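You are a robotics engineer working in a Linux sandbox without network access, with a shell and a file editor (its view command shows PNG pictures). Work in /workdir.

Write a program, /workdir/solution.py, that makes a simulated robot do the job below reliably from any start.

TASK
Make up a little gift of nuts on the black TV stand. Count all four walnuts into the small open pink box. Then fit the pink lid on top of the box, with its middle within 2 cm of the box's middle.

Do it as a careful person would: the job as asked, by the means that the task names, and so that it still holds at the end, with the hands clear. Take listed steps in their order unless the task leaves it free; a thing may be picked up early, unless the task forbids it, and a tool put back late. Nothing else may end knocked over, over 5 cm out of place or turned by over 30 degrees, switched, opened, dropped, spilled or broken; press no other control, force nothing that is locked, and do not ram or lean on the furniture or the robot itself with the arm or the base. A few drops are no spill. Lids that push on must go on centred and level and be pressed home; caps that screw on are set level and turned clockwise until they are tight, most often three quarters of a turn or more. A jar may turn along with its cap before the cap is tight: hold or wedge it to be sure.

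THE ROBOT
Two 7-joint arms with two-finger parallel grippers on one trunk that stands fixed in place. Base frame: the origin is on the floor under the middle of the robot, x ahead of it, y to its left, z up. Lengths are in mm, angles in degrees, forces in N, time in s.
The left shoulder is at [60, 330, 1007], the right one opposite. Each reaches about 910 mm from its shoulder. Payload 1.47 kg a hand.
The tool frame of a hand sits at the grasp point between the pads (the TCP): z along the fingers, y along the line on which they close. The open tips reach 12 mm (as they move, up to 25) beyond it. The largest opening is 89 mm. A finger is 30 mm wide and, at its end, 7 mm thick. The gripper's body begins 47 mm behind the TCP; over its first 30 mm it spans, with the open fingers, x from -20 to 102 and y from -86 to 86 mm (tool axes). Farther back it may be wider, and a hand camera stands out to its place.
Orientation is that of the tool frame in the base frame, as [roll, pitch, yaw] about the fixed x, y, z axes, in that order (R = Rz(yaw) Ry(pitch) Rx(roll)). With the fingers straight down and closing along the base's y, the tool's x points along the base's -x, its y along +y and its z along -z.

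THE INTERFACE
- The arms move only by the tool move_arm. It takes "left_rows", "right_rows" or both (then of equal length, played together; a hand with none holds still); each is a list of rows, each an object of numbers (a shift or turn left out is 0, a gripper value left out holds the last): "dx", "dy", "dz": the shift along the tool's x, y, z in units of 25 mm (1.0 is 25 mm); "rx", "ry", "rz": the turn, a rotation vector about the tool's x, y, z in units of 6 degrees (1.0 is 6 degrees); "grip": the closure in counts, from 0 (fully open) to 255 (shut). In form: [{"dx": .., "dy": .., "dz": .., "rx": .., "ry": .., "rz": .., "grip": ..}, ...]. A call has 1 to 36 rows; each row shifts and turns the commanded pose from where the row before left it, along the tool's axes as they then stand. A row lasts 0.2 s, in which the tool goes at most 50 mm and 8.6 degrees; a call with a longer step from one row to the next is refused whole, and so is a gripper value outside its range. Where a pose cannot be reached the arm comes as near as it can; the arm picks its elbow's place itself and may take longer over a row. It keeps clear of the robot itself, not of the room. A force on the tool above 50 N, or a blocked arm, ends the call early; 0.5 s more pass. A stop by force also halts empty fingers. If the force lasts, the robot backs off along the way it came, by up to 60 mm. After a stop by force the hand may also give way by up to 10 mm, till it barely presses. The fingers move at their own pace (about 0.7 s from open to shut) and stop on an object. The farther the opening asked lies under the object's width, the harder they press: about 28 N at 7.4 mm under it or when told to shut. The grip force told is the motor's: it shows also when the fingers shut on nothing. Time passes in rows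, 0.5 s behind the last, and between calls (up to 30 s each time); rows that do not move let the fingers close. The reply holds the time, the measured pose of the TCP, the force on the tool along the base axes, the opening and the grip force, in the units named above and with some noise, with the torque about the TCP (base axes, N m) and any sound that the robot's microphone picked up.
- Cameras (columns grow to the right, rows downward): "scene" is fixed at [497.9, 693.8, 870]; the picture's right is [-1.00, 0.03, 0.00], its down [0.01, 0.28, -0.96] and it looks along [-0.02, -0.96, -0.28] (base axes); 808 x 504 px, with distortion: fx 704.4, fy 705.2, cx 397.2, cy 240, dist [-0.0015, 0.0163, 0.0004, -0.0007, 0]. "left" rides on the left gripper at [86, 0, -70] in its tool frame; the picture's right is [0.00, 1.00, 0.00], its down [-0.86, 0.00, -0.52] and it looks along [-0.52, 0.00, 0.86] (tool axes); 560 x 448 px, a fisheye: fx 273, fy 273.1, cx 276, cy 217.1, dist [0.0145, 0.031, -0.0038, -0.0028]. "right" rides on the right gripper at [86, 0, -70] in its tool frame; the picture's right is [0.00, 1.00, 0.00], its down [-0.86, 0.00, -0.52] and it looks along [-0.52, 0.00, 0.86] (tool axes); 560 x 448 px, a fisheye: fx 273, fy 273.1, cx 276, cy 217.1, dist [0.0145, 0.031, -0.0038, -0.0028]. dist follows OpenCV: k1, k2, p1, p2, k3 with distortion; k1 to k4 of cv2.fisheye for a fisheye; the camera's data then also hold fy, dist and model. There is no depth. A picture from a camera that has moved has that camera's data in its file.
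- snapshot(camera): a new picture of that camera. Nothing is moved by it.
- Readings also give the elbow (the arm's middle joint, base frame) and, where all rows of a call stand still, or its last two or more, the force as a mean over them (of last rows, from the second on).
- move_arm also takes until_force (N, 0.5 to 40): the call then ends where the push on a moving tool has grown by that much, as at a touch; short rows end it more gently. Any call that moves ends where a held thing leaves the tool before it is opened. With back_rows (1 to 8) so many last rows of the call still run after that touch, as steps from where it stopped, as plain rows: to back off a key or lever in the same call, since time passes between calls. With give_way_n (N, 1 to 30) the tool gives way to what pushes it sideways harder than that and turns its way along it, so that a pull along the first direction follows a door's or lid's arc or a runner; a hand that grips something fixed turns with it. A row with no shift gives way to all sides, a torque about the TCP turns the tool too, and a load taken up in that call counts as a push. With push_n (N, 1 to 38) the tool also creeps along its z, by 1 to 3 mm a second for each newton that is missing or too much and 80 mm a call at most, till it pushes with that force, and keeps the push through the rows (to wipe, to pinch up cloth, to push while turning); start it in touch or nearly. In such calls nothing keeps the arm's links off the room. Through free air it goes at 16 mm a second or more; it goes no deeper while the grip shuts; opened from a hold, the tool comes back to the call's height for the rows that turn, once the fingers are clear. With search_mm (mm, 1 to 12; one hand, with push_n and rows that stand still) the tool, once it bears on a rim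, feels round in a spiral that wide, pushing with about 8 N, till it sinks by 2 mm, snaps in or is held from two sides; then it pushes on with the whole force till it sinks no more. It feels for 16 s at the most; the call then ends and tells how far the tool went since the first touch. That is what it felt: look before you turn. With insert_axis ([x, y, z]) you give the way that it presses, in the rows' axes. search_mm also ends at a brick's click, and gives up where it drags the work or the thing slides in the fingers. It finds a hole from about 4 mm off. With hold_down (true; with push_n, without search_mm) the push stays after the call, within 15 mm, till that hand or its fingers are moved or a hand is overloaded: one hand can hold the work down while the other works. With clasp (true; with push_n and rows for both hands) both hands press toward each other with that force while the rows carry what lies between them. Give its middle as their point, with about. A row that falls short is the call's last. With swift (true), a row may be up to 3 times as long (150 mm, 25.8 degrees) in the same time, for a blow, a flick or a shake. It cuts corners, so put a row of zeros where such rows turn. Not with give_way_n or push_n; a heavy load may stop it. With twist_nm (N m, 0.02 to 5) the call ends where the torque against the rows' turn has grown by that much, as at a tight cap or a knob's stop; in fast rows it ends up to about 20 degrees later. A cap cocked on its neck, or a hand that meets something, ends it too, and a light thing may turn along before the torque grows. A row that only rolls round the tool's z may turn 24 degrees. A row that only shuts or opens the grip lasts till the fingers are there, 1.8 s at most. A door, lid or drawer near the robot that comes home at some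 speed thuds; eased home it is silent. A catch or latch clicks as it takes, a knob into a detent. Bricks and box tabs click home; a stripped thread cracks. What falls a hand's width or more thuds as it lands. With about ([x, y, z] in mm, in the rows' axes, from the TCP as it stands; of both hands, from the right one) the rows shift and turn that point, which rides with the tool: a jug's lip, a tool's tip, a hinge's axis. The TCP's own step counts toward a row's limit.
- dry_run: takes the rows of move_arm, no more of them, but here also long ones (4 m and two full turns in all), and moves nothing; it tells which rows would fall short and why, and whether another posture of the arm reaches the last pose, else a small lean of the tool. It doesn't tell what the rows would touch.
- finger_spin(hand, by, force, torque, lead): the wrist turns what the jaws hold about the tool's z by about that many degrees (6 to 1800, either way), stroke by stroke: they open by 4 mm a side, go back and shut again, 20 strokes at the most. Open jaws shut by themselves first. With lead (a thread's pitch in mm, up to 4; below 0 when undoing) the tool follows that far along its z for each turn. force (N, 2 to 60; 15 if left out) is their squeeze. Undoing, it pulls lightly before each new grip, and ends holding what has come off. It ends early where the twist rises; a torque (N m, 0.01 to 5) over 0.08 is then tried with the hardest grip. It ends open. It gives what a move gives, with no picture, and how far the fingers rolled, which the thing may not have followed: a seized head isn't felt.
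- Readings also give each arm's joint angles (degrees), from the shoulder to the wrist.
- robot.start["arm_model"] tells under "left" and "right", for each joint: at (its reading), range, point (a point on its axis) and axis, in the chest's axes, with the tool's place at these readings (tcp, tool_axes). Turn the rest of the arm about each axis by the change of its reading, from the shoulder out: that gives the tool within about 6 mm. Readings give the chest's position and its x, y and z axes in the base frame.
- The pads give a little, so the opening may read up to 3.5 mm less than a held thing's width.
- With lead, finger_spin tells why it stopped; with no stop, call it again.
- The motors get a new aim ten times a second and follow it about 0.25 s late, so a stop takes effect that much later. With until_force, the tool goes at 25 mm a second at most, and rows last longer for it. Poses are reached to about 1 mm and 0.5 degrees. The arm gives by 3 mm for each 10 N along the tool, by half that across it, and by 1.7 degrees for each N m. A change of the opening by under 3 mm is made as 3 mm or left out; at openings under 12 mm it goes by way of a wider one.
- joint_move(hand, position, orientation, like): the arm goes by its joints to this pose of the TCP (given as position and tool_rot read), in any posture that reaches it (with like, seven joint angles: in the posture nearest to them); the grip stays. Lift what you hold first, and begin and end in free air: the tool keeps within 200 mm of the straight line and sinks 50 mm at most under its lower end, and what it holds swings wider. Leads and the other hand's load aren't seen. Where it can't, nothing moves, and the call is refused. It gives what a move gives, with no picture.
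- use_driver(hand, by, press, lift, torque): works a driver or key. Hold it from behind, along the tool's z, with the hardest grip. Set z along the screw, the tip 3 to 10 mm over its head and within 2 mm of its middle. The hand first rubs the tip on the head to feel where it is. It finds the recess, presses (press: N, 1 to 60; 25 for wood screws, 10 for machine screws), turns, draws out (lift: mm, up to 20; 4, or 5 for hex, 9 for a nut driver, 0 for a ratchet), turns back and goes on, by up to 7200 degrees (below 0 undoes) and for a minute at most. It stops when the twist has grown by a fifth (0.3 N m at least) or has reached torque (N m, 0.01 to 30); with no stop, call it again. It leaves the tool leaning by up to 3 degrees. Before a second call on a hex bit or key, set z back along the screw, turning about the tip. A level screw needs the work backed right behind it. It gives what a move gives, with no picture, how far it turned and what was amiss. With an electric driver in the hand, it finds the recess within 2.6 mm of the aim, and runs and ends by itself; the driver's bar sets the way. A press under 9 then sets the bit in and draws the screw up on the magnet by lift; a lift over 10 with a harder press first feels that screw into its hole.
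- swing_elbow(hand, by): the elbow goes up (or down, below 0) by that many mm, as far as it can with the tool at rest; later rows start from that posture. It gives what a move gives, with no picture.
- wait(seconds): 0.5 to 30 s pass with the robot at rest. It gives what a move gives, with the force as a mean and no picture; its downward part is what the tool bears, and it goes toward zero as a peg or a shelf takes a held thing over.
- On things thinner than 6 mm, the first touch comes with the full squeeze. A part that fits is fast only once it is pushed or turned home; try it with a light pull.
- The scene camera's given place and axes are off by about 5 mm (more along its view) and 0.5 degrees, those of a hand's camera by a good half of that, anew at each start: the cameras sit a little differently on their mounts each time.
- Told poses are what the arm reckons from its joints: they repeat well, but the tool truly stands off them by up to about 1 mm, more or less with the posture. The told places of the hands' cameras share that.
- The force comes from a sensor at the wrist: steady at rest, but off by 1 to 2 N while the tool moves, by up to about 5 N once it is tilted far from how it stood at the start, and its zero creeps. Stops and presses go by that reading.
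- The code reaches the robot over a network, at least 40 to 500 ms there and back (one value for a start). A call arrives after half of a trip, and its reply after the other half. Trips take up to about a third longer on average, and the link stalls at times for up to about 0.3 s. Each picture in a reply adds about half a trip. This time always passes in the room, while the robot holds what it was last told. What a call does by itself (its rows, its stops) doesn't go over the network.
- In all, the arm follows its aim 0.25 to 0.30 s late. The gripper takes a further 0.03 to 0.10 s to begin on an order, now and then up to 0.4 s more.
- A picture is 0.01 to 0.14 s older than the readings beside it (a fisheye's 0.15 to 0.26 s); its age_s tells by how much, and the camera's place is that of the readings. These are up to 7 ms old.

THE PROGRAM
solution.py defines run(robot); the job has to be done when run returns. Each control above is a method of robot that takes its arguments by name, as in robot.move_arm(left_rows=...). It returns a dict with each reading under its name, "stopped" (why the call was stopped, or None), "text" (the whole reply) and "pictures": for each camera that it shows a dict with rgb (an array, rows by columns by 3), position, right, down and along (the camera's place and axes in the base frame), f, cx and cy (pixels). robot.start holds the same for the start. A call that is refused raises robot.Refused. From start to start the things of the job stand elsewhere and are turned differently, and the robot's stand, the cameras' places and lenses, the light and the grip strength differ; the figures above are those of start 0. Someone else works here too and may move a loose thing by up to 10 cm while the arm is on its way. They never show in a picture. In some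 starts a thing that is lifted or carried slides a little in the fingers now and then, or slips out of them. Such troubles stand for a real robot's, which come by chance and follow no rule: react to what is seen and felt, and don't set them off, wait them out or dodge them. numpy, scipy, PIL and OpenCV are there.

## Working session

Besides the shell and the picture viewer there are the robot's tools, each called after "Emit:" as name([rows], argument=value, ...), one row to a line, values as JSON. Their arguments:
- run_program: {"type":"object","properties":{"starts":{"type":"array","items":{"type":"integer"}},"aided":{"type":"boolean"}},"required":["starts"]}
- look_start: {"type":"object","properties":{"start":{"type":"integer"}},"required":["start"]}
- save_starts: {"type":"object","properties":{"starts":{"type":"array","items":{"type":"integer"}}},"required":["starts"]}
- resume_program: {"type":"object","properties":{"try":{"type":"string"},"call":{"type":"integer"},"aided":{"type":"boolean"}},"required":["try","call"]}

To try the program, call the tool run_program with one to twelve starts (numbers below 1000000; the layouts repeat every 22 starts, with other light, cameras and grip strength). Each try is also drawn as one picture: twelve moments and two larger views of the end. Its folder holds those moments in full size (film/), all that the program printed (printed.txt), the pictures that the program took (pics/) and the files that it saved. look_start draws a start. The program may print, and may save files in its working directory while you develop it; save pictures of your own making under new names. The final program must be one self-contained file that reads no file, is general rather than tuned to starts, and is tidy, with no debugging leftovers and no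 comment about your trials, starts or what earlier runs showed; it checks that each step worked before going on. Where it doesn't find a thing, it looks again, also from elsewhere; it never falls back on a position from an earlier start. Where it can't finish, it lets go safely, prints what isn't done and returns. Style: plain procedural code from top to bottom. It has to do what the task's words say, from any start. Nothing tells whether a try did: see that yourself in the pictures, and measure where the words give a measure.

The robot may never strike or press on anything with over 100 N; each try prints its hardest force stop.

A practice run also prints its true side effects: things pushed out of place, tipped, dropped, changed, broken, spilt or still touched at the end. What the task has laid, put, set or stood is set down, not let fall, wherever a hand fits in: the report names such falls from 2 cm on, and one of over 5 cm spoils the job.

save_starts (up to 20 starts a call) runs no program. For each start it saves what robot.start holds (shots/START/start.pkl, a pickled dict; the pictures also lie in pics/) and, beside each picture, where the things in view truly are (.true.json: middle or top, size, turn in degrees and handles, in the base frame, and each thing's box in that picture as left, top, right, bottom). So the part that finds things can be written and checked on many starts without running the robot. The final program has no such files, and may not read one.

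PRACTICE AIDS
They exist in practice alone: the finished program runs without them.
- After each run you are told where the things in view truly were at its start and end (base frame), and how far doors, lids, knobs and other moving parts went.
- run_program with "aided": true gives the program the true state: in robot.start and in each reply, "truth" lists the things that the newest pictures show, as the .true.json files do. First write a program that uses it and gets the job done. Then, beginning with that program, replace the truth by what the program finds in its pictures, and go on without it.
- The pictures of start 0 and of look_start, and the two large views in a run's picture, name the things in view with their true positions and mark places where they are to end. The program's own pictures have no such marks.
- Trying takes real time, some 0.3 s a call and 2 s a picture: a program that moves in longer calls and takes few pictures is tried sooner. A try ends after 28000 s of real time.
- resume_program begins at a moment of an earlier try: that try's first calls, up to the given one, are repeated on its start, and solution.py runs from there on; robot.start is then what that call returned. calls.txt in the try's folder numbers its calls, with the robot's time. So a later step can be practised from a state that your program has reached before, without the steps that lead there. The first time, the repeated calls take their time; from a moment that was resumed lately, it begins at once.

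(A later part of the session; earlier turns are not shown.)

```bash
cd /workdir && ls && wc -l src/*.py dev.py solution.py && ls runs
```

```text
base.py
build.py
dev.py
ds.py
dump.py
e1.py
e2.py
e3.py
e4.py
e5.py
e6.py
ed.py
f1.py
f2.py
f3.py
f4.py
fake.py
grid.py
kin.py
lib.py
m1.png
m2.png
m3.png
mont.py
mos.npy
pics
runs
sheet.py
shots
solution.py
spheres.py
src
start0
t1.py
t10.py
t11.py
t12.py
t13.py
t14.py
t15.py
t16.py
t17.py
t2.py
t3.py
t4.py
t5.py
t6.py
t7.py
t8.py
t9.py
v1.py
v2.py
v3.py
vlib.py
    66 src/a_head.py
   235 src/b_geometry.py
   303 src/c_plan.py
   156 src/d_vision.py
   199 src/e_things.py
   156 src/f_motion.py
   219 src/g_watch.py
   335 src/h_skills.py
    74 dev.py
  1747 solution.py
  3490 total
003_start11
004_start11
005_start11
006_start11
006_start121
006_start33
006_start55
006_start77
006_start99
007_start11
008_start11
009_start11
010_start0
010_start11
010_start2
010_start3
```

```bash
cd /workdir && cat src/a_head.py src/b_geometry.py
```

```text
"""Put the four walnuts into the pink box, then fit its lid and press it home.

Lengths are in mm and angles in degrees. A pose is a 4x4 matrix in the base frame.
"""
import cv2
import numpy as np
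from scipy.optimize import least_squares
from scipy.spatial.transform import Rotation

HANDS = ("left", "right")
SIDE = {"left": 1, "right": -1}

# Sizes of the things. The poses of box and lid lie at the middle of their undersides.
TOP = 460.0
BOX = np.array([82.0, 72.0, 76.0])
LID = np.array([90.0, 80.0, 16.0])
TRAY = np.array([170.0, 110.0, 12.0])  # the tablet case that the walnuts lie on
WALL = 3.0
RIM = TOP + BOX[2]
LID_HOME = RIM - 12.0
NUT_COUNT = 4
NUT_RADIUS = 17.0
NUT_LEVELS = (TOP + 27.0, TOP + 15.0)  # middle of a walnut on the tablet case, on the bare top
BOWL_RADIUS = 150.0
BOWL_RIM = TOP + 155.0
BALL_RADIUS = 36.0

# The furniture, measured from the middle of the stand's front edge (x back, y left).
STAND_OUTLINE = np.array([(0, 361), (73, 413), (150, 411), (368, 200),
                          (368, -200), (150, -411), (73, -413), (0, -361)], float)
TV_FACE = (143.0, -1.5, 0.0, -11.65)
TV_BOTTOM = 808.0
CHIMNEY_CORNER = (63.5, 464.0, 0.0, 24.0)

# The upright left arm as balls: link, x, y, z from the shoulder, radius. The right arm mirrors it.
ARM_BALLS = np.array([
    (1, 0, -65, 0, 48), (1, 0, -65, 120, 48), (1, 0, 0, 120, 50), (1, 0, 0, 190, 48),
    (2, 0, 0, 293, 52), (2, 0, 45, 293, 50), (2, 0, 80, 293, 48), (2, 52, 80, 293, 48),
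    (3, 52, 45, 293, 46), (3, 15, 80, 325, 48), (3, -25, 80, 365, 48), (3, -25, 45, 365, 48),
    (3, -25, 0, 365, 48), (3, -25, 0, 425, 45), (3, -25, 0, 485, 46), (4, -25, 30, 535, 42),
    (4, -25, 60, 585, 36), (4, -25, 62, 635, 40), (5, -25, 0, 635, 42), (5, -63, 0, 645, 44)], float)
# Wrist, gripper body and camera as balls in the tool frame: x, y, z, radius.
BODY_BALLS = np.array([
    (0, 0, -243, 46), (0, 0, -205, 42), (0, 0, -165, 40), (0, 45, -163, 13), (0, -45, -163, 13),
    (0, 12, -135, 37), (0, -12, -135, 37), (2, 20, -105, 33), (2, -20, -105, 33),
    (4, 29, -72, 26), (4, 0, -72, 26), (4, -29, -72, 26),
    (92, 6, -80, 17.5), (92, -6, -80, 17.5), (70, 0, -96, 10), (52, 0, -110, 10)]
    + [(-49, y, z, 7) for y in (-10, 0, 10) for z in (-88, -100, -112)], float)
JOINT_LOW = np.array([-160.0, -100.0, -130.0, 40.0, -165.0, -60.0, -166.0])
JOINT_HIGH = np.array([160.0, 108.0, 130.0, 168.0, 165.0, 140.0, 166.0])
WRIST_REACH = 640.0
CAMERA = np.array([86.0, 0.0, -70.0])

OPEN = 89.0
NUT_GAP = 52.0
BOX_SPOTS = ((0, 13), (0, -13), (6, 0), (-6, 0))  # where each walnut is let go, from the box's middle
FLAT = (8, 8, 1e-3, 6, 1e-3, 1e-3)  # how far a thing that stands on the top may be off its known pose

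world = {}
rng = np.random.default_rng(0)


class Trouble(Exception):
    """A step could not be done."""


# ---------------------------------------------------------------- geometry

def pose(x=0.0, y=0.0, z=0.0, yaw=0.0, pitch=0.0, roll=0.0):
    """One pose, or many if the arguments are arrays."""
    values = np.stack(np.broadcast_arrays(x, y, z, roll, pitch, yaw), -1).astype(float)
    flat = values.reshape(-1, 6)
    out = np.tile(np.eye(4), (len(flat), 1, 1))
    out[:, :3, :3] = Rotation.from_euler("xyz", flat[:, 3:], degrees=True).as_matrix()
    out[:, :3, 3] = flat[:, :3]
    return out.reshape(values.shape[:-1] + (4, 4))


def inverse(frame):
    return np.linalg.inv(frame)


def apply(frame, points):
    """Points (..., n, 3) given in a frame (..., 4, 4), in the frame's parent."""
    return np.asarray(points, float) @ np.swapaxes(frame[..., :3, :3], -1, -2) + frame[..., None, :3, 3]


def shifted(frame, offset):
    out = frame + np.zeros(np.shape(offset)[:-1] + (4, 4))
    out[..., :3, 3] += offset
    return out


def heading(frame):
    return np.degrees(np.arctan2(frame[..., 1, 0], frame[..., 0, 0]))


def norm(vectors):
    return np.linalg.norm(vectors, axis=-1)


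def apart(first, second):
    """Level distance between two poses."""
    return norm(first[..., :2, 3] - second[..., :2, 3])


def wrap(angle, period=360.0):
    return (angle + period / 2) % period - period / 2


def combinations(*choices):
    return [axis.ravel().astype(float) for axis in np.meshgrid(*choices, indexing="ij")]


def inside_stand(points):
    """How far points lie inside the outline of the stand's top."""
    local = apply(inverse(world["stand"]), np.reshape(points, (-1, 3)))[:, None, :2]
    along = np.roll(STAND_OUTLINE, -1, 0) - STAND_OUTLINE
    inward = along[:, ::-1] * (1, -1) / norm(along)[:, None]
    return ((local - STAND_OUTLINE) * inward).sum(-1).min(-1).reshape(np.shape(points)[:-1])


# ---------------------------------------------------------------- the arms

def set_up_arm(hand, start):
    """Keep the joint axes and the tool as they stand with all joints at zero."""
    model = start["arm_model"][hand]
    chest = np.array(start["chest position"], float)
    tool = np.eye(4)
    tool[:3, :3] = Rotation.from_matrix(np.array(model["tool_axes"], float).T).as_matrix()
    tool[:3, 3] = chest + model["tcp"]
    axes = np.array(model["axis"], float)
    world[hand] = {"points": chest + model["point"], "axes": axes / norm(axes)[:, None], "tool": tool,
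                   "mount": np.zeros(6), "calibrated": False, "load": None, "parked": False, "park": None}
    _, tool, points, axes = forward(hand, -np.array([model["at"]], float))
    world[hand].update(points=points[0], axes=axes[0], tool=tool[0])


def forward(hand, joints):
    """Link motions, tool poses, and joint points and axes, for postures (n, 7)."""
    arm = world[hand]
    angles = np.radians(joints)[:, :, None, None]
    link = np.tile(np.eye(4), (len(joints), 1, 1))
    links = []
    for i, (point, axis) in enumerate(zip(arm["points"], arm["axes"])):
        cross = np.cross(np.eye(3), axis)
        step = np.tile(np.eye(4), (len(joints), 1, 1))
        step[:, :3, :3] += np.sin(angles[:, i]) * cross + (1 - np.cos(angles[:, i])) * (cross @ cross)
        step[:, :3, 3] = point - step[:, :3, :3] @ point
        link = link @ step
        links.append(link)
    links = np.stack(links, 1)
    points = np.einsum("nijk,ik->nij", links[:, :, :3, :3], arm["points"]) + links[:, :, :3, 3]
    axes = np.einsum("nijk,ik->nij", links[:, :, :3, :3], arm["axes"])
    return links, link @ arm["tool"], points, axes


def reach(hand, goals, joints, steps):
    """Postures near the given ones that put the tool at the goals, and whether they do."""
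    joints = np.array(joints, float)
    for _ in range(steps + 1):
        _, tool, points, axes = forward(hand, joints)
        turn = Rotation.from_matrix(goals[:, :3, :3] @ np.swapaxes(tool[:, :3, :3], 1, 2)).as_rotvec()
        error = np.concatenate([(goals[:, :3, 3] - tool[:, :3, 3]) / 200, turn], 1)
        rates = np.concatenate([np.cross(axes, tool[:, None, :3, 3] - points) / 200, axes], 2)
        weights = np.linalg.solve(np.swapaxes(rates, 1, 2) @ rates + 2e-3 * np.eye(6), error[:, :, None])
        change = np.degrees(rates @ weights)[:, :, 0]
        change /= np.maximum(1, np.abs(change[:, :6]).max(1) / 20)[:, None]
        joints[:, :6] = np.clip(joints[:, :6] + change[:, :6], JOINT_LOW[:6], JOINT_HIGH[:6])
        joints[:, 6] = wrap(joints[:, 6] + change[:, 6])
    return joints, (norm(error) < 0.003) & (np.abs(joints[:, 6]) < JOINT_HIGH[6])


def first_guesses(hand, goals):
    """Rough postures for each goal, with the elbow swung in and out: (n, guesses, 7)."""
    way = goals[:, :3, 3] - 247 * goals[:, :3, 2] - world[hand]["points"][0]
    facing = -SIDE[hand] * np.degrees(np.arctan2(way[:, 1], way[:, 0]))
    guesses = [(-0.7 * swing, 55, swing, 95, -0.9 * swing, 40, 0) for swing in (-75, -45, -20, 0, 25, 55)]
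    return np.array(guesses, float) + facing[:, None, None] * np.eye(7)[0]


def finger_root(gap):
    """Where along the tool's z a finger is hinged; its tip lies 61 mm farther on."""
    return -91 + np.sqrt(55 ** 2 - (gap / 2 - 9) ** 2)


def hand_balls(gap, load=None):
    """The hand at an opening, with what it holds, as balls in the tool frame."""
    root = finger_root(gap)
    swing = np.arctan2(root + 91, gap / 2 - 9) - np.radians(29.5)
    knuckle = np.array([0, 35 + 49 * np.cos(swing), -91 + 49 * np.sin(swing), 9])
    hinge = np.array([0, gap / 2 + 26, root, 8])
    finger = [(x, gap / 2 + 3.5, root + z, 4.5) for x in (-12, 0, 12) for z in (57, 48)]
    finger += [(x, gap / 2 + y, root + z, 7.5) for x in (-9, 9) for y, z in ((5, 38), (6.5, 27), (11, 15), (19, 7))]
    finger = np.array(finger + [hinge, (hinge + knuckle) / 2, knuckle])
    return np.vstack([BODY_BALLS, finger, finger * (1, -1, 1, 1)] + ([] if load is None else [load]))


def arm_balls(hand, links):
    centres = world[hand]["points"][0] + ARM_BALLS[:, 1:4] * (1, SIDE[hand], 1)
    return apply(links[:, ARM_BALLS[:, 0].astype(int)], centres[:, None])[:, :, 0]


# ---------------------------------------------------------------- obstacles
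# A solid is an upright prism: x, y, heading, half length, half width, rounding, bottom, top.

def block(frame, low, high, pad):
    middle = apply(frame, [np.add(low, high) / 2])[0]
    half = np.subtract(high, low) / 2
    return (*middle[:2], heading(frame), *half[:2], pad, middle[2] - half[2] - pad, middle[2] + half[2] + pad)


def column(point, radius, bottom, top):
    return (point[0], point[1], 0, 0, 0, radius, bottom, top)


def thing_block(frame, size, pad):
    return block(frame, (-size[0] / 2, -size[1] / 2, 0), (size[0] / 2, size[1] / 2, size[2]), pad)


def nut_column(nut):
    return column(nut["at"], NUT_RADIUS + 3, TOP, nut["at"][2] + 17)


def tray_block(top):
    return block(world["tray"], (*-TRAY[:2] / 2, 0), (*TRAY[:2] / 2, top - TOP), 0)


def box_walls(frame):
    x, y = BOX[:2] / 2
    return [block(frame, (left, near, 0), (right, far, BOX[2]), 0) for left, near, right, far in
            ((-x, -y, x, WALL - y), (-x, y - WALL, x, y), (-x, -y, WALL - x, y), (x - WALL, -y, x, y))]


def furniture():
    """The room, the robot's trunk and the ornaments, each with a safety pad."""
    television = world["stand"] @ pose(*TV_FACE)
    chimney = world["stand"] @ pose(*CHIMNEY_CORNER)
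    solids = [block(television, (0, -520, TV_BOTTOM), (600, 620, 1500), 10),
              block(chimney, (0, 0, 0), (600, 1500, 2500), 15),
              block(chimney, (-105, 125, 0), (0, 1500, 1030), 15),
              block(chimney, (-85, 225, 0), (0, 1500, 1200), 15),
              block(chimney, (276, -1500, 0), (600, 0, 2500), 15),
              block(chimney, (-1500, -1500, 0), (600, -965, 2500), 0),
              block(np.eye(4), (-170, -455, 0), (172, 455, 740), 25)]
    for radius, bottom, top in ((BOWL_RADIUS, -10, 0), (125, -24, 0), (90, -100, 0), (60, -155, 0)):
        solids.append(column(world["bowl"], radius + 3, BOWL_RIM + bottom - 2, BOWL_RIM + top + 3))
    if world["ball"] is not None:
        solids.append(column(world["ball"], BALL_RADIUS + 6, TOP, TOP + 68))
    return solids


def loose_things(without=()):
    solids = [nut_column(nut) for nut in world["nuts"] if not any(nut is other for other in without)]
    for name, size in (("box", BOX), ("lid", LID)):
        if world[name] is not None and not any(world[name] is other for other in without):
            solids.append(thing_block(world[name], size, 3))
    return solids


def other_arm(hand, parked=False):
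    """The other arm, as it stands or as it will stand once parked."""
    other = HANDS[hand == "left"]
    if parked and world[other]["park"] is None:
        return []
    links, tool, _, _ = forward(other, (world[other]["park"]["joints"] if parked else joints_now(other))[None])
    balls = np.array([(0, 0, -243, 46), (0, 0, -170, 55), (0, 0, -80, 90), (92, 0, -80, 21), (0, 0, -10, 60)])
    centres = np.vstack([arm_balls(other, links)[0], apply(tool[0], balls[:, :3])])
    radii = np.concatenate([ARM_BALLS[:, 4], balls[:, 3]]) + 20
    solids = [column(centre, radius, centre[2] - radius, centre[2] + radius) for centre, radius in zip(centres, radii)]
    return solids + [column(world[other]["points"][0], 85, 740, 1080)]


def clearance(centres, radii, solids):
    """The least gap, up to 60 mm, between each set of balls (..., n, 3) and the solids."""
    x, y, z = np.moveaxis(centres, -1, 0).astype(np.float32)
    least = np.full(x.shape, 200, np.float32)
    low, high = (extreme(np.reshape(centres, (-1, 3)), 0) for extreme in (np.min, np.max))
    for cx, cy, angle, length, width, rounding, bottom, top in np.array(solids, np.float32):
        spread = np.hypot(length, width) + rounding
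        if np.maximum(low - (cx + spread, cy + spread, top), (cx - spread, cy - spread, bottom) - high).max() > 110:
            continue
        cos, sin = np.cos(np.radians(angle)), np.sin(np.radians(angle))
        u = np.abs((x - cx) * cos + (y - cy) * sin) - length
        v = np.abs((y - cy) * cos - (x - cx) * sin) - width
        level = np.sqrt(np.maximum(u, 0) ** 2 + np.maximum(v, 0) ** 2) + np.minimum(np.maximum(u, v), 0) - rounding
        upright = np.maximum(bottom - z, z - top)
        gap = np.sqrt(np.maximum(level, 0) ** 2 + np.maximum(upright, 0) ** 2)
        least = np.minimum(least, gap + np.minimum(np.maximum(level, upright), 0))
    return np.minimum((least - radii).min(-1), 60)


def hand_clearance(hand, tools, balls, solids):
    """Room round the hand: to the solids, to its own shoulder and, fingers apart, to the stand's top."""
    centres = apply(tools, balls[:, :3])
    shoulder = column(world[hand]["points"][0], 110, 740, 1110)
    body = len(BODY_BALLS)
    over_top = (centres[..., :body, 2] - balls[:body, 3]).min(-1) - (TOP + 14)
    return np.minimum(clearance(centres, balls[:, 3], solids + [shoulder]), over_top)
```

```bash
cd /workdir && cat src/c_plan.py
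```

```text
# ---------------------------------------------------------------- planning

def cramp(gap):
    """Cost of having little room."""
    return 0.05 * np.maximum(25 - gap, 0) ** 2


def change_cost(hand):
    """Cost of bringing a hand into the work."""
    return 10 * world[hand]["parked"] + 15 * (not world[hand]["calibrated"])


def plan_stroke(hand, strokes, costs, balls, things, close=()):
    """Pick the best of many strokes (n, k, 4, 4), each a short run of tool poses.

    The hand keeps well away from the things and may just pass the close solids.
    Returns the stroke's index, its cost, its poses and the posture it begins in, or None.
    """
    solids = furniture() + things + other_arm(hand, parked=True)
    shoulder = apply(inverse(strokes), [world[hand]["points"][0]])[..., 0, :]
    stretch = np.hypot(norm(shoulder[..., :2]) - 76, shoulder[..., 2] + 247).max(1)
    order = np.flatnonzero(stretch < WRIST_REACH)
    order = order[np.argsort(costs[order], kind="stable")]
    costs = costs + 0.3 * np.maximum(stretch - (WRIST_REACH - 30), 0)
    fitting = []
    for first in range(0, len(order), 1500):
        batch = order[first:first + 1500]
        if len(close):
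            batch = batch[clearance(apply(strokes[batch], balls[:, :3]), balls[:, 3], close).min(1) > 0]
        if not len(batch):
            continue
        room = hand_clearance(hand, strokes[batch], balls, solids).min(1)
        costs[batch] += cramp(room)
        fitting.extend(batch[room > 0])
        if len(fitting) > 300:
            break
    fitting = np.array(sorted(fitting, key=costs.__getitem__), int)

    best = None
    for first in range(0, min(len(fitting), 600), 40):
        batch = fitting[first:first + 40]
        if best is not None and (best["cost"] < costs[batch[0]] + 15 or first >= 160):
            break
        joints = np.tile(joints_now(hand), (len(batch), 1, 1))
        joints = np.concatenate([joints, first_guesses(hand, strokes[batch, 0])], 1)
        batch = np.repeat(batch, joints.shape[1])
        joints = joints.reshape(-1, 7)
        path, good = [], np.ones(len(batch), bool)
        for k in range(strokes.shape[1]):
            joints, reached = reach(hand, strokes[batch, k], joints, 8 if k else 22)
            good &= reached
            path.append(joints)
        path = np.stack(path, 1)
        good &= np.abs(np.diff(path, axis=1)).max((1, 2), initial=0) < 45
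        if not good.any():
            continue
        batch, path = batch[good], path[good]
        centres = arm_balls(hand, forward(hand, path.reshape(-1, 7))[0])
        room = clearance(centres, ARM_BALLS[:, 4], solids).reshape(len(batch), -1).min(1)
        slack = np.minimum(path - JOINT_LOW, JOINT_HIGH - path).min(1)
        total = (costs[batch] + cramp(room) + 0.2 * np.maximum(50 - room, 0)
                 + 0.6 * np.maximum(20 - slack[:, [0, 1, 2, 4, 5, 6]], 0).sum(1)
                 + 0.5 * np.maximum(15 - np.abs(path[:, :, 5]).min(1), 0)
                 + 0.03 * np.abs(path[:, 0, [2, 4]]).sum(1) + 0.02 * np.abs(path[:, 0] - joints_now(hand)).sum(1))
        total[room <= 0] = np.inf
        i = np.argmin(total)
        if total[i] < (np.inf if best is None else best["cost"]):
            best = {"hand": hand, "index": batch[i], "cost": total[i], "poses": strokes[batch[i]], "joints": path[i, 0]}
    return best


def plan_park(hand):
    """A place at the arm's own side, out of the other's way, with the camera toward the stand."""
    x, y, z, turn, tilt = combinations((270, 310, 350, 400), (250, 310, 370, 430, 490), (800, 860, 920),
                                       (-25, 0, 25), (0, -15))
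    middle = apply(world["stand"], [(184, 0, 0)])[0]
    yaw = np.degrees(np.arctan2(SIDE[hand] * y - middle[1], x - middle[0])) + turn
    costs = 0.15 * (490 - y) + 0.1 * x + 0.05 * (920 - z) + 0.3 * np.abs(turn) + 0.3 * np.abs(tilt)
    return plan_stroke(hand, pose(x, SIDE[hand] * y, z, yaw, -tilt, 180)[:, None], costs, hand_balls(OPEN), [])


def plan_look(hand, target, distance=230.0, earlier=()):
    """A clear view of a point, from as steeply above as can be had and unlike the earlier views."""
    yaw, tilt, aim, side, stretch = combinations(np.arange(0, 360, 20), (-15, 0, 15, 30, 45), (5, 18, 31),
                                                 (-18, 0, 18), (1, 1.3, 1.7))
    sight = pose(pitch=-aim, roll=side)[:, :3, 2] * (distance * stretch)[:, None]
    tools = pose(*target, yaw, -tilt, 180) @ pose(*-(CAMERA + sight).T)
    way = apply(tools, [CAMERA])[:, 0] - target
    hidden = clearance(target + way[:, None] * np.linspace(0.3, 1, 9)[:, None], 0, furniture())
    way /= norm(way)[:, None]
    costs = (0.012 * np.degrees(np.arccos(way[:, 2].clip(-1, 1))) ** 2 + 40 * (stretch - 1) + 0.2 * np.abs(side)
             + 0.2 * (31 - aim) + 2.0 * np.maximum(30 - hidden, 0))
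    for view in earlier:
        before = view["frame"][:3, 3] - target
        costs += 1.5 * np.maximum(32 - np.degrees(np.arccos((way @ before / norm(before)).clip(-1, 1))), 0)
        costs += 0.5 * np.maximum(70 - np.abs(wrap(yaw - heading(view["tool"]))), 0)
    balls = hand_balls(gap_now(hand), world[hand]["load"]) + (0, 0, 0, 8)
    costs += 0.5 * np.maximum(RIM + 50 - apply(tools, [(0, 0, 25)])[:, 0, 2], 0)
    return plan_stroke(hand, tools[:, None], costs, balls, loose_things())


def plan_nut_pick(hand, nut):
    """A grasp near the fingertips, tilted as far as the bowl, the TV or the reach ask for."""
    yaw, tilt, side = combinations(np.arange(0, 360, 10), np.r_[-50:-36:2, -35:71:5], (-8, 0, 8))
    sine, cosine = np.sin(np.radians(np.abs(tilt))), np.cos(np.radians(tilt))
    lift = 32 * np.sin(np.radians(np.abs(side)))
    depth = np.where(side == 0, 8.0, 6.5)
    edge = np.minimum((13 - lift - depth * cosine) / np.maximum(sine, 0.01), 16)
    seats = np.stack([-np.sign(tilt) * (16 - edge), 0 * tilt, finger_root(34) + 61 - depth], 1)
    grasps = pose(*nut["at"], yaw, -tilt, 180 + side) @ pose(*-seats.T)
    strokes = grasps[:, None] @ pose(z=np.array([-75, -50, -25, 0]))
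    strokes[:, 0, 2, 3] += 15
    costs = 0.008 * (tilt - 5) ** 2 + 1.0 * np.abs(side) + 1000 * (edge < 6)
    for tried in nut["tried"]:
        costs += 30 * (np.abs(wrap(yaw - tried, 180)) < 25)
    others = [nut_column(other) for other in world["nuts"] if other is not nut]
    if nut["at"][2] < np.mean(NUT_LEVELS):
        others.append(tray_block(TOP + TRAY[2]))
    keep = np.flatnonzero(costs < 1000)
    plan = plan_stroke(hand, strokes[keep], costs[keep], hand_balls(NUT_GAP), loose_things(world["nuts"]), others)
    if plan is not None:
        plan["seat"] = seats[keep][plan["index"]]
    return plan


def plan_nut_relay(pick, nut):
    """Set a picked walnut down on a free part of the tablet case, away from the bowl, for the other hand."""
    x, y, yaw = combinations((-50, -25, 0, 25, 50), (-20, 0, 20), np.arange(-90, 91, 15))
    spots = apply(world["tray"], np.stack([x, y, 0 * x + NUT_LEVELS[0] - TOP], 1))
    strokes = pose(*spots.T, yaw)[:, None] @ pose(*-nut["at"]) @ pick["poses"]
    gain = norm(spots[:, :2] - world["bowl"][:2]) - norm(nut["at"][:2] - world["bowl"][:2])
    keep = gain > 25
    balls = hand_balls(NUT_GAP, [(*pick["seat"], NUT_RADIUS)])
    return plan_stroke(pick["hand"], strokes[keep], (0.1 * np.abs(yaw) - 0.5 * gain)[keep], balls, loose_things([nut]))


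def plan_nut_release(hand, seat, gap, spot):
    """The deepest way into the box for a held walnut, close to a spot on the box's floor."""
    yaw, tilt, side, x, y, level = combinations(np.arange(0, 360, 15), (-20, -10, 0, 10, 20, 27, 34, 42), (-9, 0, 9),
                                                (-12, -6, 0, 6, 12), (-4, 0, 4), (38, 44, 51, 58, 64))
    offset = apply(pose(yaw=yaw), np.stack([x, y, level], 1)[:, None])[:, 0]
    ends = world["box"] @ pose(*offset.T, yaw, -tilt, 180 + side) @ pose(*-seat)
    back = ends[:, :3, 2] * -0.5 + (0, 0, 0.5)
    back *= ((BOX[2] + 38 - level) / back[:, 2])[:, None]
    strokes = shifted(ends[:, None], back[:, None] * np.array([1, 0.55, 0.25, 0])[:, None])
    costs = 2.0 * (level - 38) + 0.006 * tilt ** 2 + 0.5 * np.abs(side) + 0.7 * norm(offset[:, :2] - spot)
    balls = hand_balls(gap + 2, [(*seat, NUT_RADIUS)])
    return plan_stroke(hand, strokes, costs, balls, loose_things([world["box"]]), box_walls(world["box"]))


def lid_balls(hold):
    """The held lid as balls in the tool frame."""
    x, y = combinations(np.linspace(-37, 37, 5), np.linspace(-32, 32, 4))
    return np.column_stack([apply(hold, np.stack([x, y, 0 * x + 8], 1)), 0 * x + 10])


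def lid_hold(tilt, offset):
    """The lid's pose in the tool frame, for a tilt about the closing line and an offset along the lid."""
    sine, cosine = np.sin(np.radians(tilt)), np.cos(np.radians(tilt))
    tip = finger_root(LID[1]) + 61
    height = 3.5 + tip * cosine + 16 * abs(sine)
    return inverse(pose(offset - (height - 9) * sine / cosine * 0.5, 0, height, 0, -tilt, 180))


def both_ways(frames):
    return (np.reshape(frames, (-1, 1, 4, 4)) @ pose(yaw=np.array([0, 180]))).reshape(-1, 4, 4)


def plan_lid_take(hand, hold, lids, costs):
    """Come down with open fingers on the lid, lying at one of the given poses."""
    grasps = lids @ inverse(hold)
    back = grasps[:, :3, 2] * -0.5 + (0, 0, 0.5)
    strokes = shifted(grasps[:, None], back[:, None] * np.array([70, 35, 0])[:, None])
    boxed = world["lid"][2, 3] > RIM - 30
    things = loose_things([world["lid"], world["box"]])
    return plan_stroke(hand, strokes, costs, hand_balls(OPEN), things, [thing_block(world["box"], BOX, 3 - 3 * boxed)])


def lay_paths():
    """The lid's way onto the box, in the box's frame, for each corner that may lead: (4, 7, 4, 4).

    It waits beside the box, hooks its lowered corner over the box's corner, draws it snug, levels and sinks.
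    """
    x, y = (side[:, None] for side in combinations((-1, 1), (-1, 1)))
    outside, level, tilt = np.array([(0, 20, 0), (4, 8, 4), (4, -3.5, 4), (-4, -3.5, 4), (-4, -3.5, 0), (-4, -12, 0)]).T
    corner = LID[:2] / 2 - WALL
    paths = (pose(x * (corner[0] + outside), y * (corner[1] + outside), BOX[2] + level, 0, x * tilt, -y * tilt)
             @ pose(-x * corner[0], -y * corner[1]))
    return np.concatenate([shifted(paths[:, :1], (-55, 0, 0)), paths], 1)


def plan_lid_lay(hand, hold, boxes, costs, tried=()):
    """Bring the held lid over the box, standing at one of the given poses, and down onto it."""
    lids = (both_ways(boxes)[:, None, None] @ lay_paths()).reshape(-1, 7, 4, 4)
    costs = np.repeat(costs, 8) + 25.0 * np.isin(np.arange(len(lids)) % 4, tried)
    things = loose_things([world["box"], world["lid"]])
    strokes = lids @ inverse(hold)
    plan = plan_stroke(hand, strokes[:, [0, 2, 4, 6]], costs, hand_balls(LID[1], lid_balls(hold)), things)
    return plan and dict(plan, hold=hold, box=boxes[plan["index"] // 8], lids=lids[plan["index"]])


def lid_holds():
    """The ways to hold the lid, with their costs, the plainest first."""
    tilts, offsets = combinations((0, 10, 20, 29, 37, 45, 53, -10, -20), (0, 18))
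    costs = 0.008 * tilts ** 2 + 0.8 * offsets + 0.5 * np.maximum(-tilts, 0)
    return [(costs[i], lid_hold(tilts[i], -np.copysign(offsets[i], tilts[i]))) for i in np.argsort(costs)]


def lay_plans(boxes, costs):
    """Every hand and hold that can lay the lid on the box at one of the given poses, the best first."""
    plans = [plan_lid_lay(hand, hold, boxes, costs + cost) for hand in HANDS for cost, hold in lid_holds()]
    return sorted(filter(None, plans), key=lambda plan: plan["cost"])


def slide_path(source, targets, steps):
    """Poses along straight slides from a source to each target: (n, steps, 4, 4)."""
    share = np.linspace(0, 1, steps)
    turn = wrap(heading(targets) - heading(source), 180)[:, None] * share
    way = (targets[:, None, :3, 3] - source[:3, 3]) * share[:, None]
    return shifted(source @ pose(yaw=turn), way)


def free_slides(name, size, targets):
    """Whether the box or lid can slide to each target, staying on the stand and clear of the rest."""
    x, y = combinations(np.linspace(-0.5, 0.5, 5), np.linspace(-0.5, 0.5, 5))
    points = apply(slide_path(world[name], targets, 6), np.stack([x * size[0], y * size[1], 0 * x + 8], 1))
    room = clearance(points, 0, loose_things([world[name]]) + furniture() + [tray_block(RIM)])
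    on_top = inside_stand(points).min(-1)
    return ((room.min(1) >= np.minimum(room[:, 0] - 2, 8)) & (on_top.min(1) >= np.minimum(on_top[:, 0] - 2, 8)))


def plan_lid_drag(hand, target):
    """Set two fingertips on the lid's top and slide it to the target."""
    yaw, tilt, offset = combinations(np.arange(0, 360, 15), (0, 15, 25, 35, 45, 55, -15), (0, -14))
    corner = np.stack([-16 * np.sign(tilt), 0 * tilt, 0 * tilt + finger_root(36) + 61], 1)
    touch = pose(yaw=yaw) @ pose(offset, 0, LID[2], 0, -tilt, 180) @ pose(*-corner.T)
    strokes = slide_path(world["lid"], target[None], 4)[:, [0, 0, 1, 2, 3, 3]] @ touch[:, None]
    strokes[:, [0, -1], 2, 3] += 40
    costs = 0.008 * tilt ** 2 + 0.6 * np.abs(offset)
    return plan_stroke(hand, strokes, costs, hand_balls(36), loose_things([world["lid"]]))


def plan_box_slide(hand, target):
    """Pinch one of the box's walls and slide the box to the target."""
    yaw, side, tilt, offset = combinations((0, 90, 180, 270), (-1, 1), (0, 15, 25, 35, 45, -15), (0, -10, 10))
    wall = (np.where(yaw % 180 == 0, BOX[1], BOX[0]) - WALL) / 2
    pinch = pose(yaw=yaw) @ pose(offset, side * wall, BOX[2] - 8, 0, -tilt, 180) @ pose(z=-12)
    strokes = slide_path(world["box"], target[None], 3)[:, [0, 0, 1, 2, 2]] @ pinch[:, None]
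    balls = hand_balls(26)
    fits = clearance(apply(strokes[:, 1], balls[:, :3]), balls[:, 3], box_walls(world["box"])) > 2
    strokes[:, [0, -1], 2, 3] += 45
    costs = 0.008 * tilt ** 2 + 0.5 * np.abs(offset)
    return plan_stroke(hand, strokes[fits], costs[fits], balls, loose_things([world["box"]]))


def plan_press(hand, x=0.0, y=0.0):
    """Bring the nearly shut fingertips straight down on a spot of the lid on the box."""
    yaw, tilt = combinations(np.arange(0, 360, 15), (0, 10, 20, 28, 36, 44, 52, -15))
    corner = np.stack([-16 * np.sign(tilt), 0 * tilt, 0 * tilt + finger_root(16) + 61], 1)
    touch = world["box"] @ pose(x, y, LID_HOME + LID[2] - TOP, yaw, -tilt, 180) @ pose(*-corner.T)
    strokes = shifted(touch[:, None], np.array([(0, 0, 36), (0, 0, 0)]))
    return plan_stroke(hand, strokes, 0.012 * tilt ** 2, hand_balls(16), loose_things([world["box"], world["lid"]]))


def best_of(planner, *arguments):
    """The cheaper of the two hands' plans; the hand that is at work already is favoured."""
    plans = filter(None, (planner(hand, *arguments) for hand in HANDS))
    return min(plans, key=lambda plan: plan["cost"] + change_cost(plan["hand"]), default=None)


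def plan_better_box_place():
    """A small slide of the box, within its allowance, to where the lid can be laid on it."""
    x, y, yaw = combinations(np.arange(-36, 37, 12), np.arange(-36, 37, 12), (-22, -11, 0, 11, 22))
    targets = shifted(world["box_home"] @ pose(yaw=yaw), np.stack([x, y, 0 * x], 1))
    keep = (np.hypot(x, y) < 38) & free_slides("box", BOX, targets)
    if not keep.any():
        return None
    costs = 0.5 * apart(targets, world["box"]) + 0.4 * np.abs(wrap(heading(targets) - heading(world["box"]), 180))
    for lay in lay_plans(targets[keep], costs[keep])[:4]:
        slide = best_of(plan_box_slide, lay["box"])
        if slide is not None:
            return dict(slide, target=lay["box"], lay=lay)
    return None


def plan_better_lid_place(lays):
    """A drag of the lid to where it can be taken in a hold that suits one of the lays."""
    x, y, yaw = combinations(np.arange(-150, 151, 25), np.arange(-150, 151, 25), np.arange(-90, 90, 15))
    targets = shifted(world["lid"] @ pose(yaw=yaw), np.stack([x, y, 0 * x], 1))
    keep = free_slides("lid", LID, targets)
    targets, costs = targets[keep], (0.25 * np.hypot(x, y) + 0.2 * np.abs(yaw))[keep]
    takes = []
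    for lay in lays[:5]:
        take = plan_lid_take(lay["hand"], lay["hold"], both_ways(targets), np.repeat(costs, 2))
        if take is not None:
            takes.append((take["cost"] + lay["cost"], take["index"] // 2))
    for _, index in sorted(takes):
        drag = best_of(plan_lid_drag, targets[index])
        if drag is not None:
            return dict(drag, target=targets[index])
    return None
```

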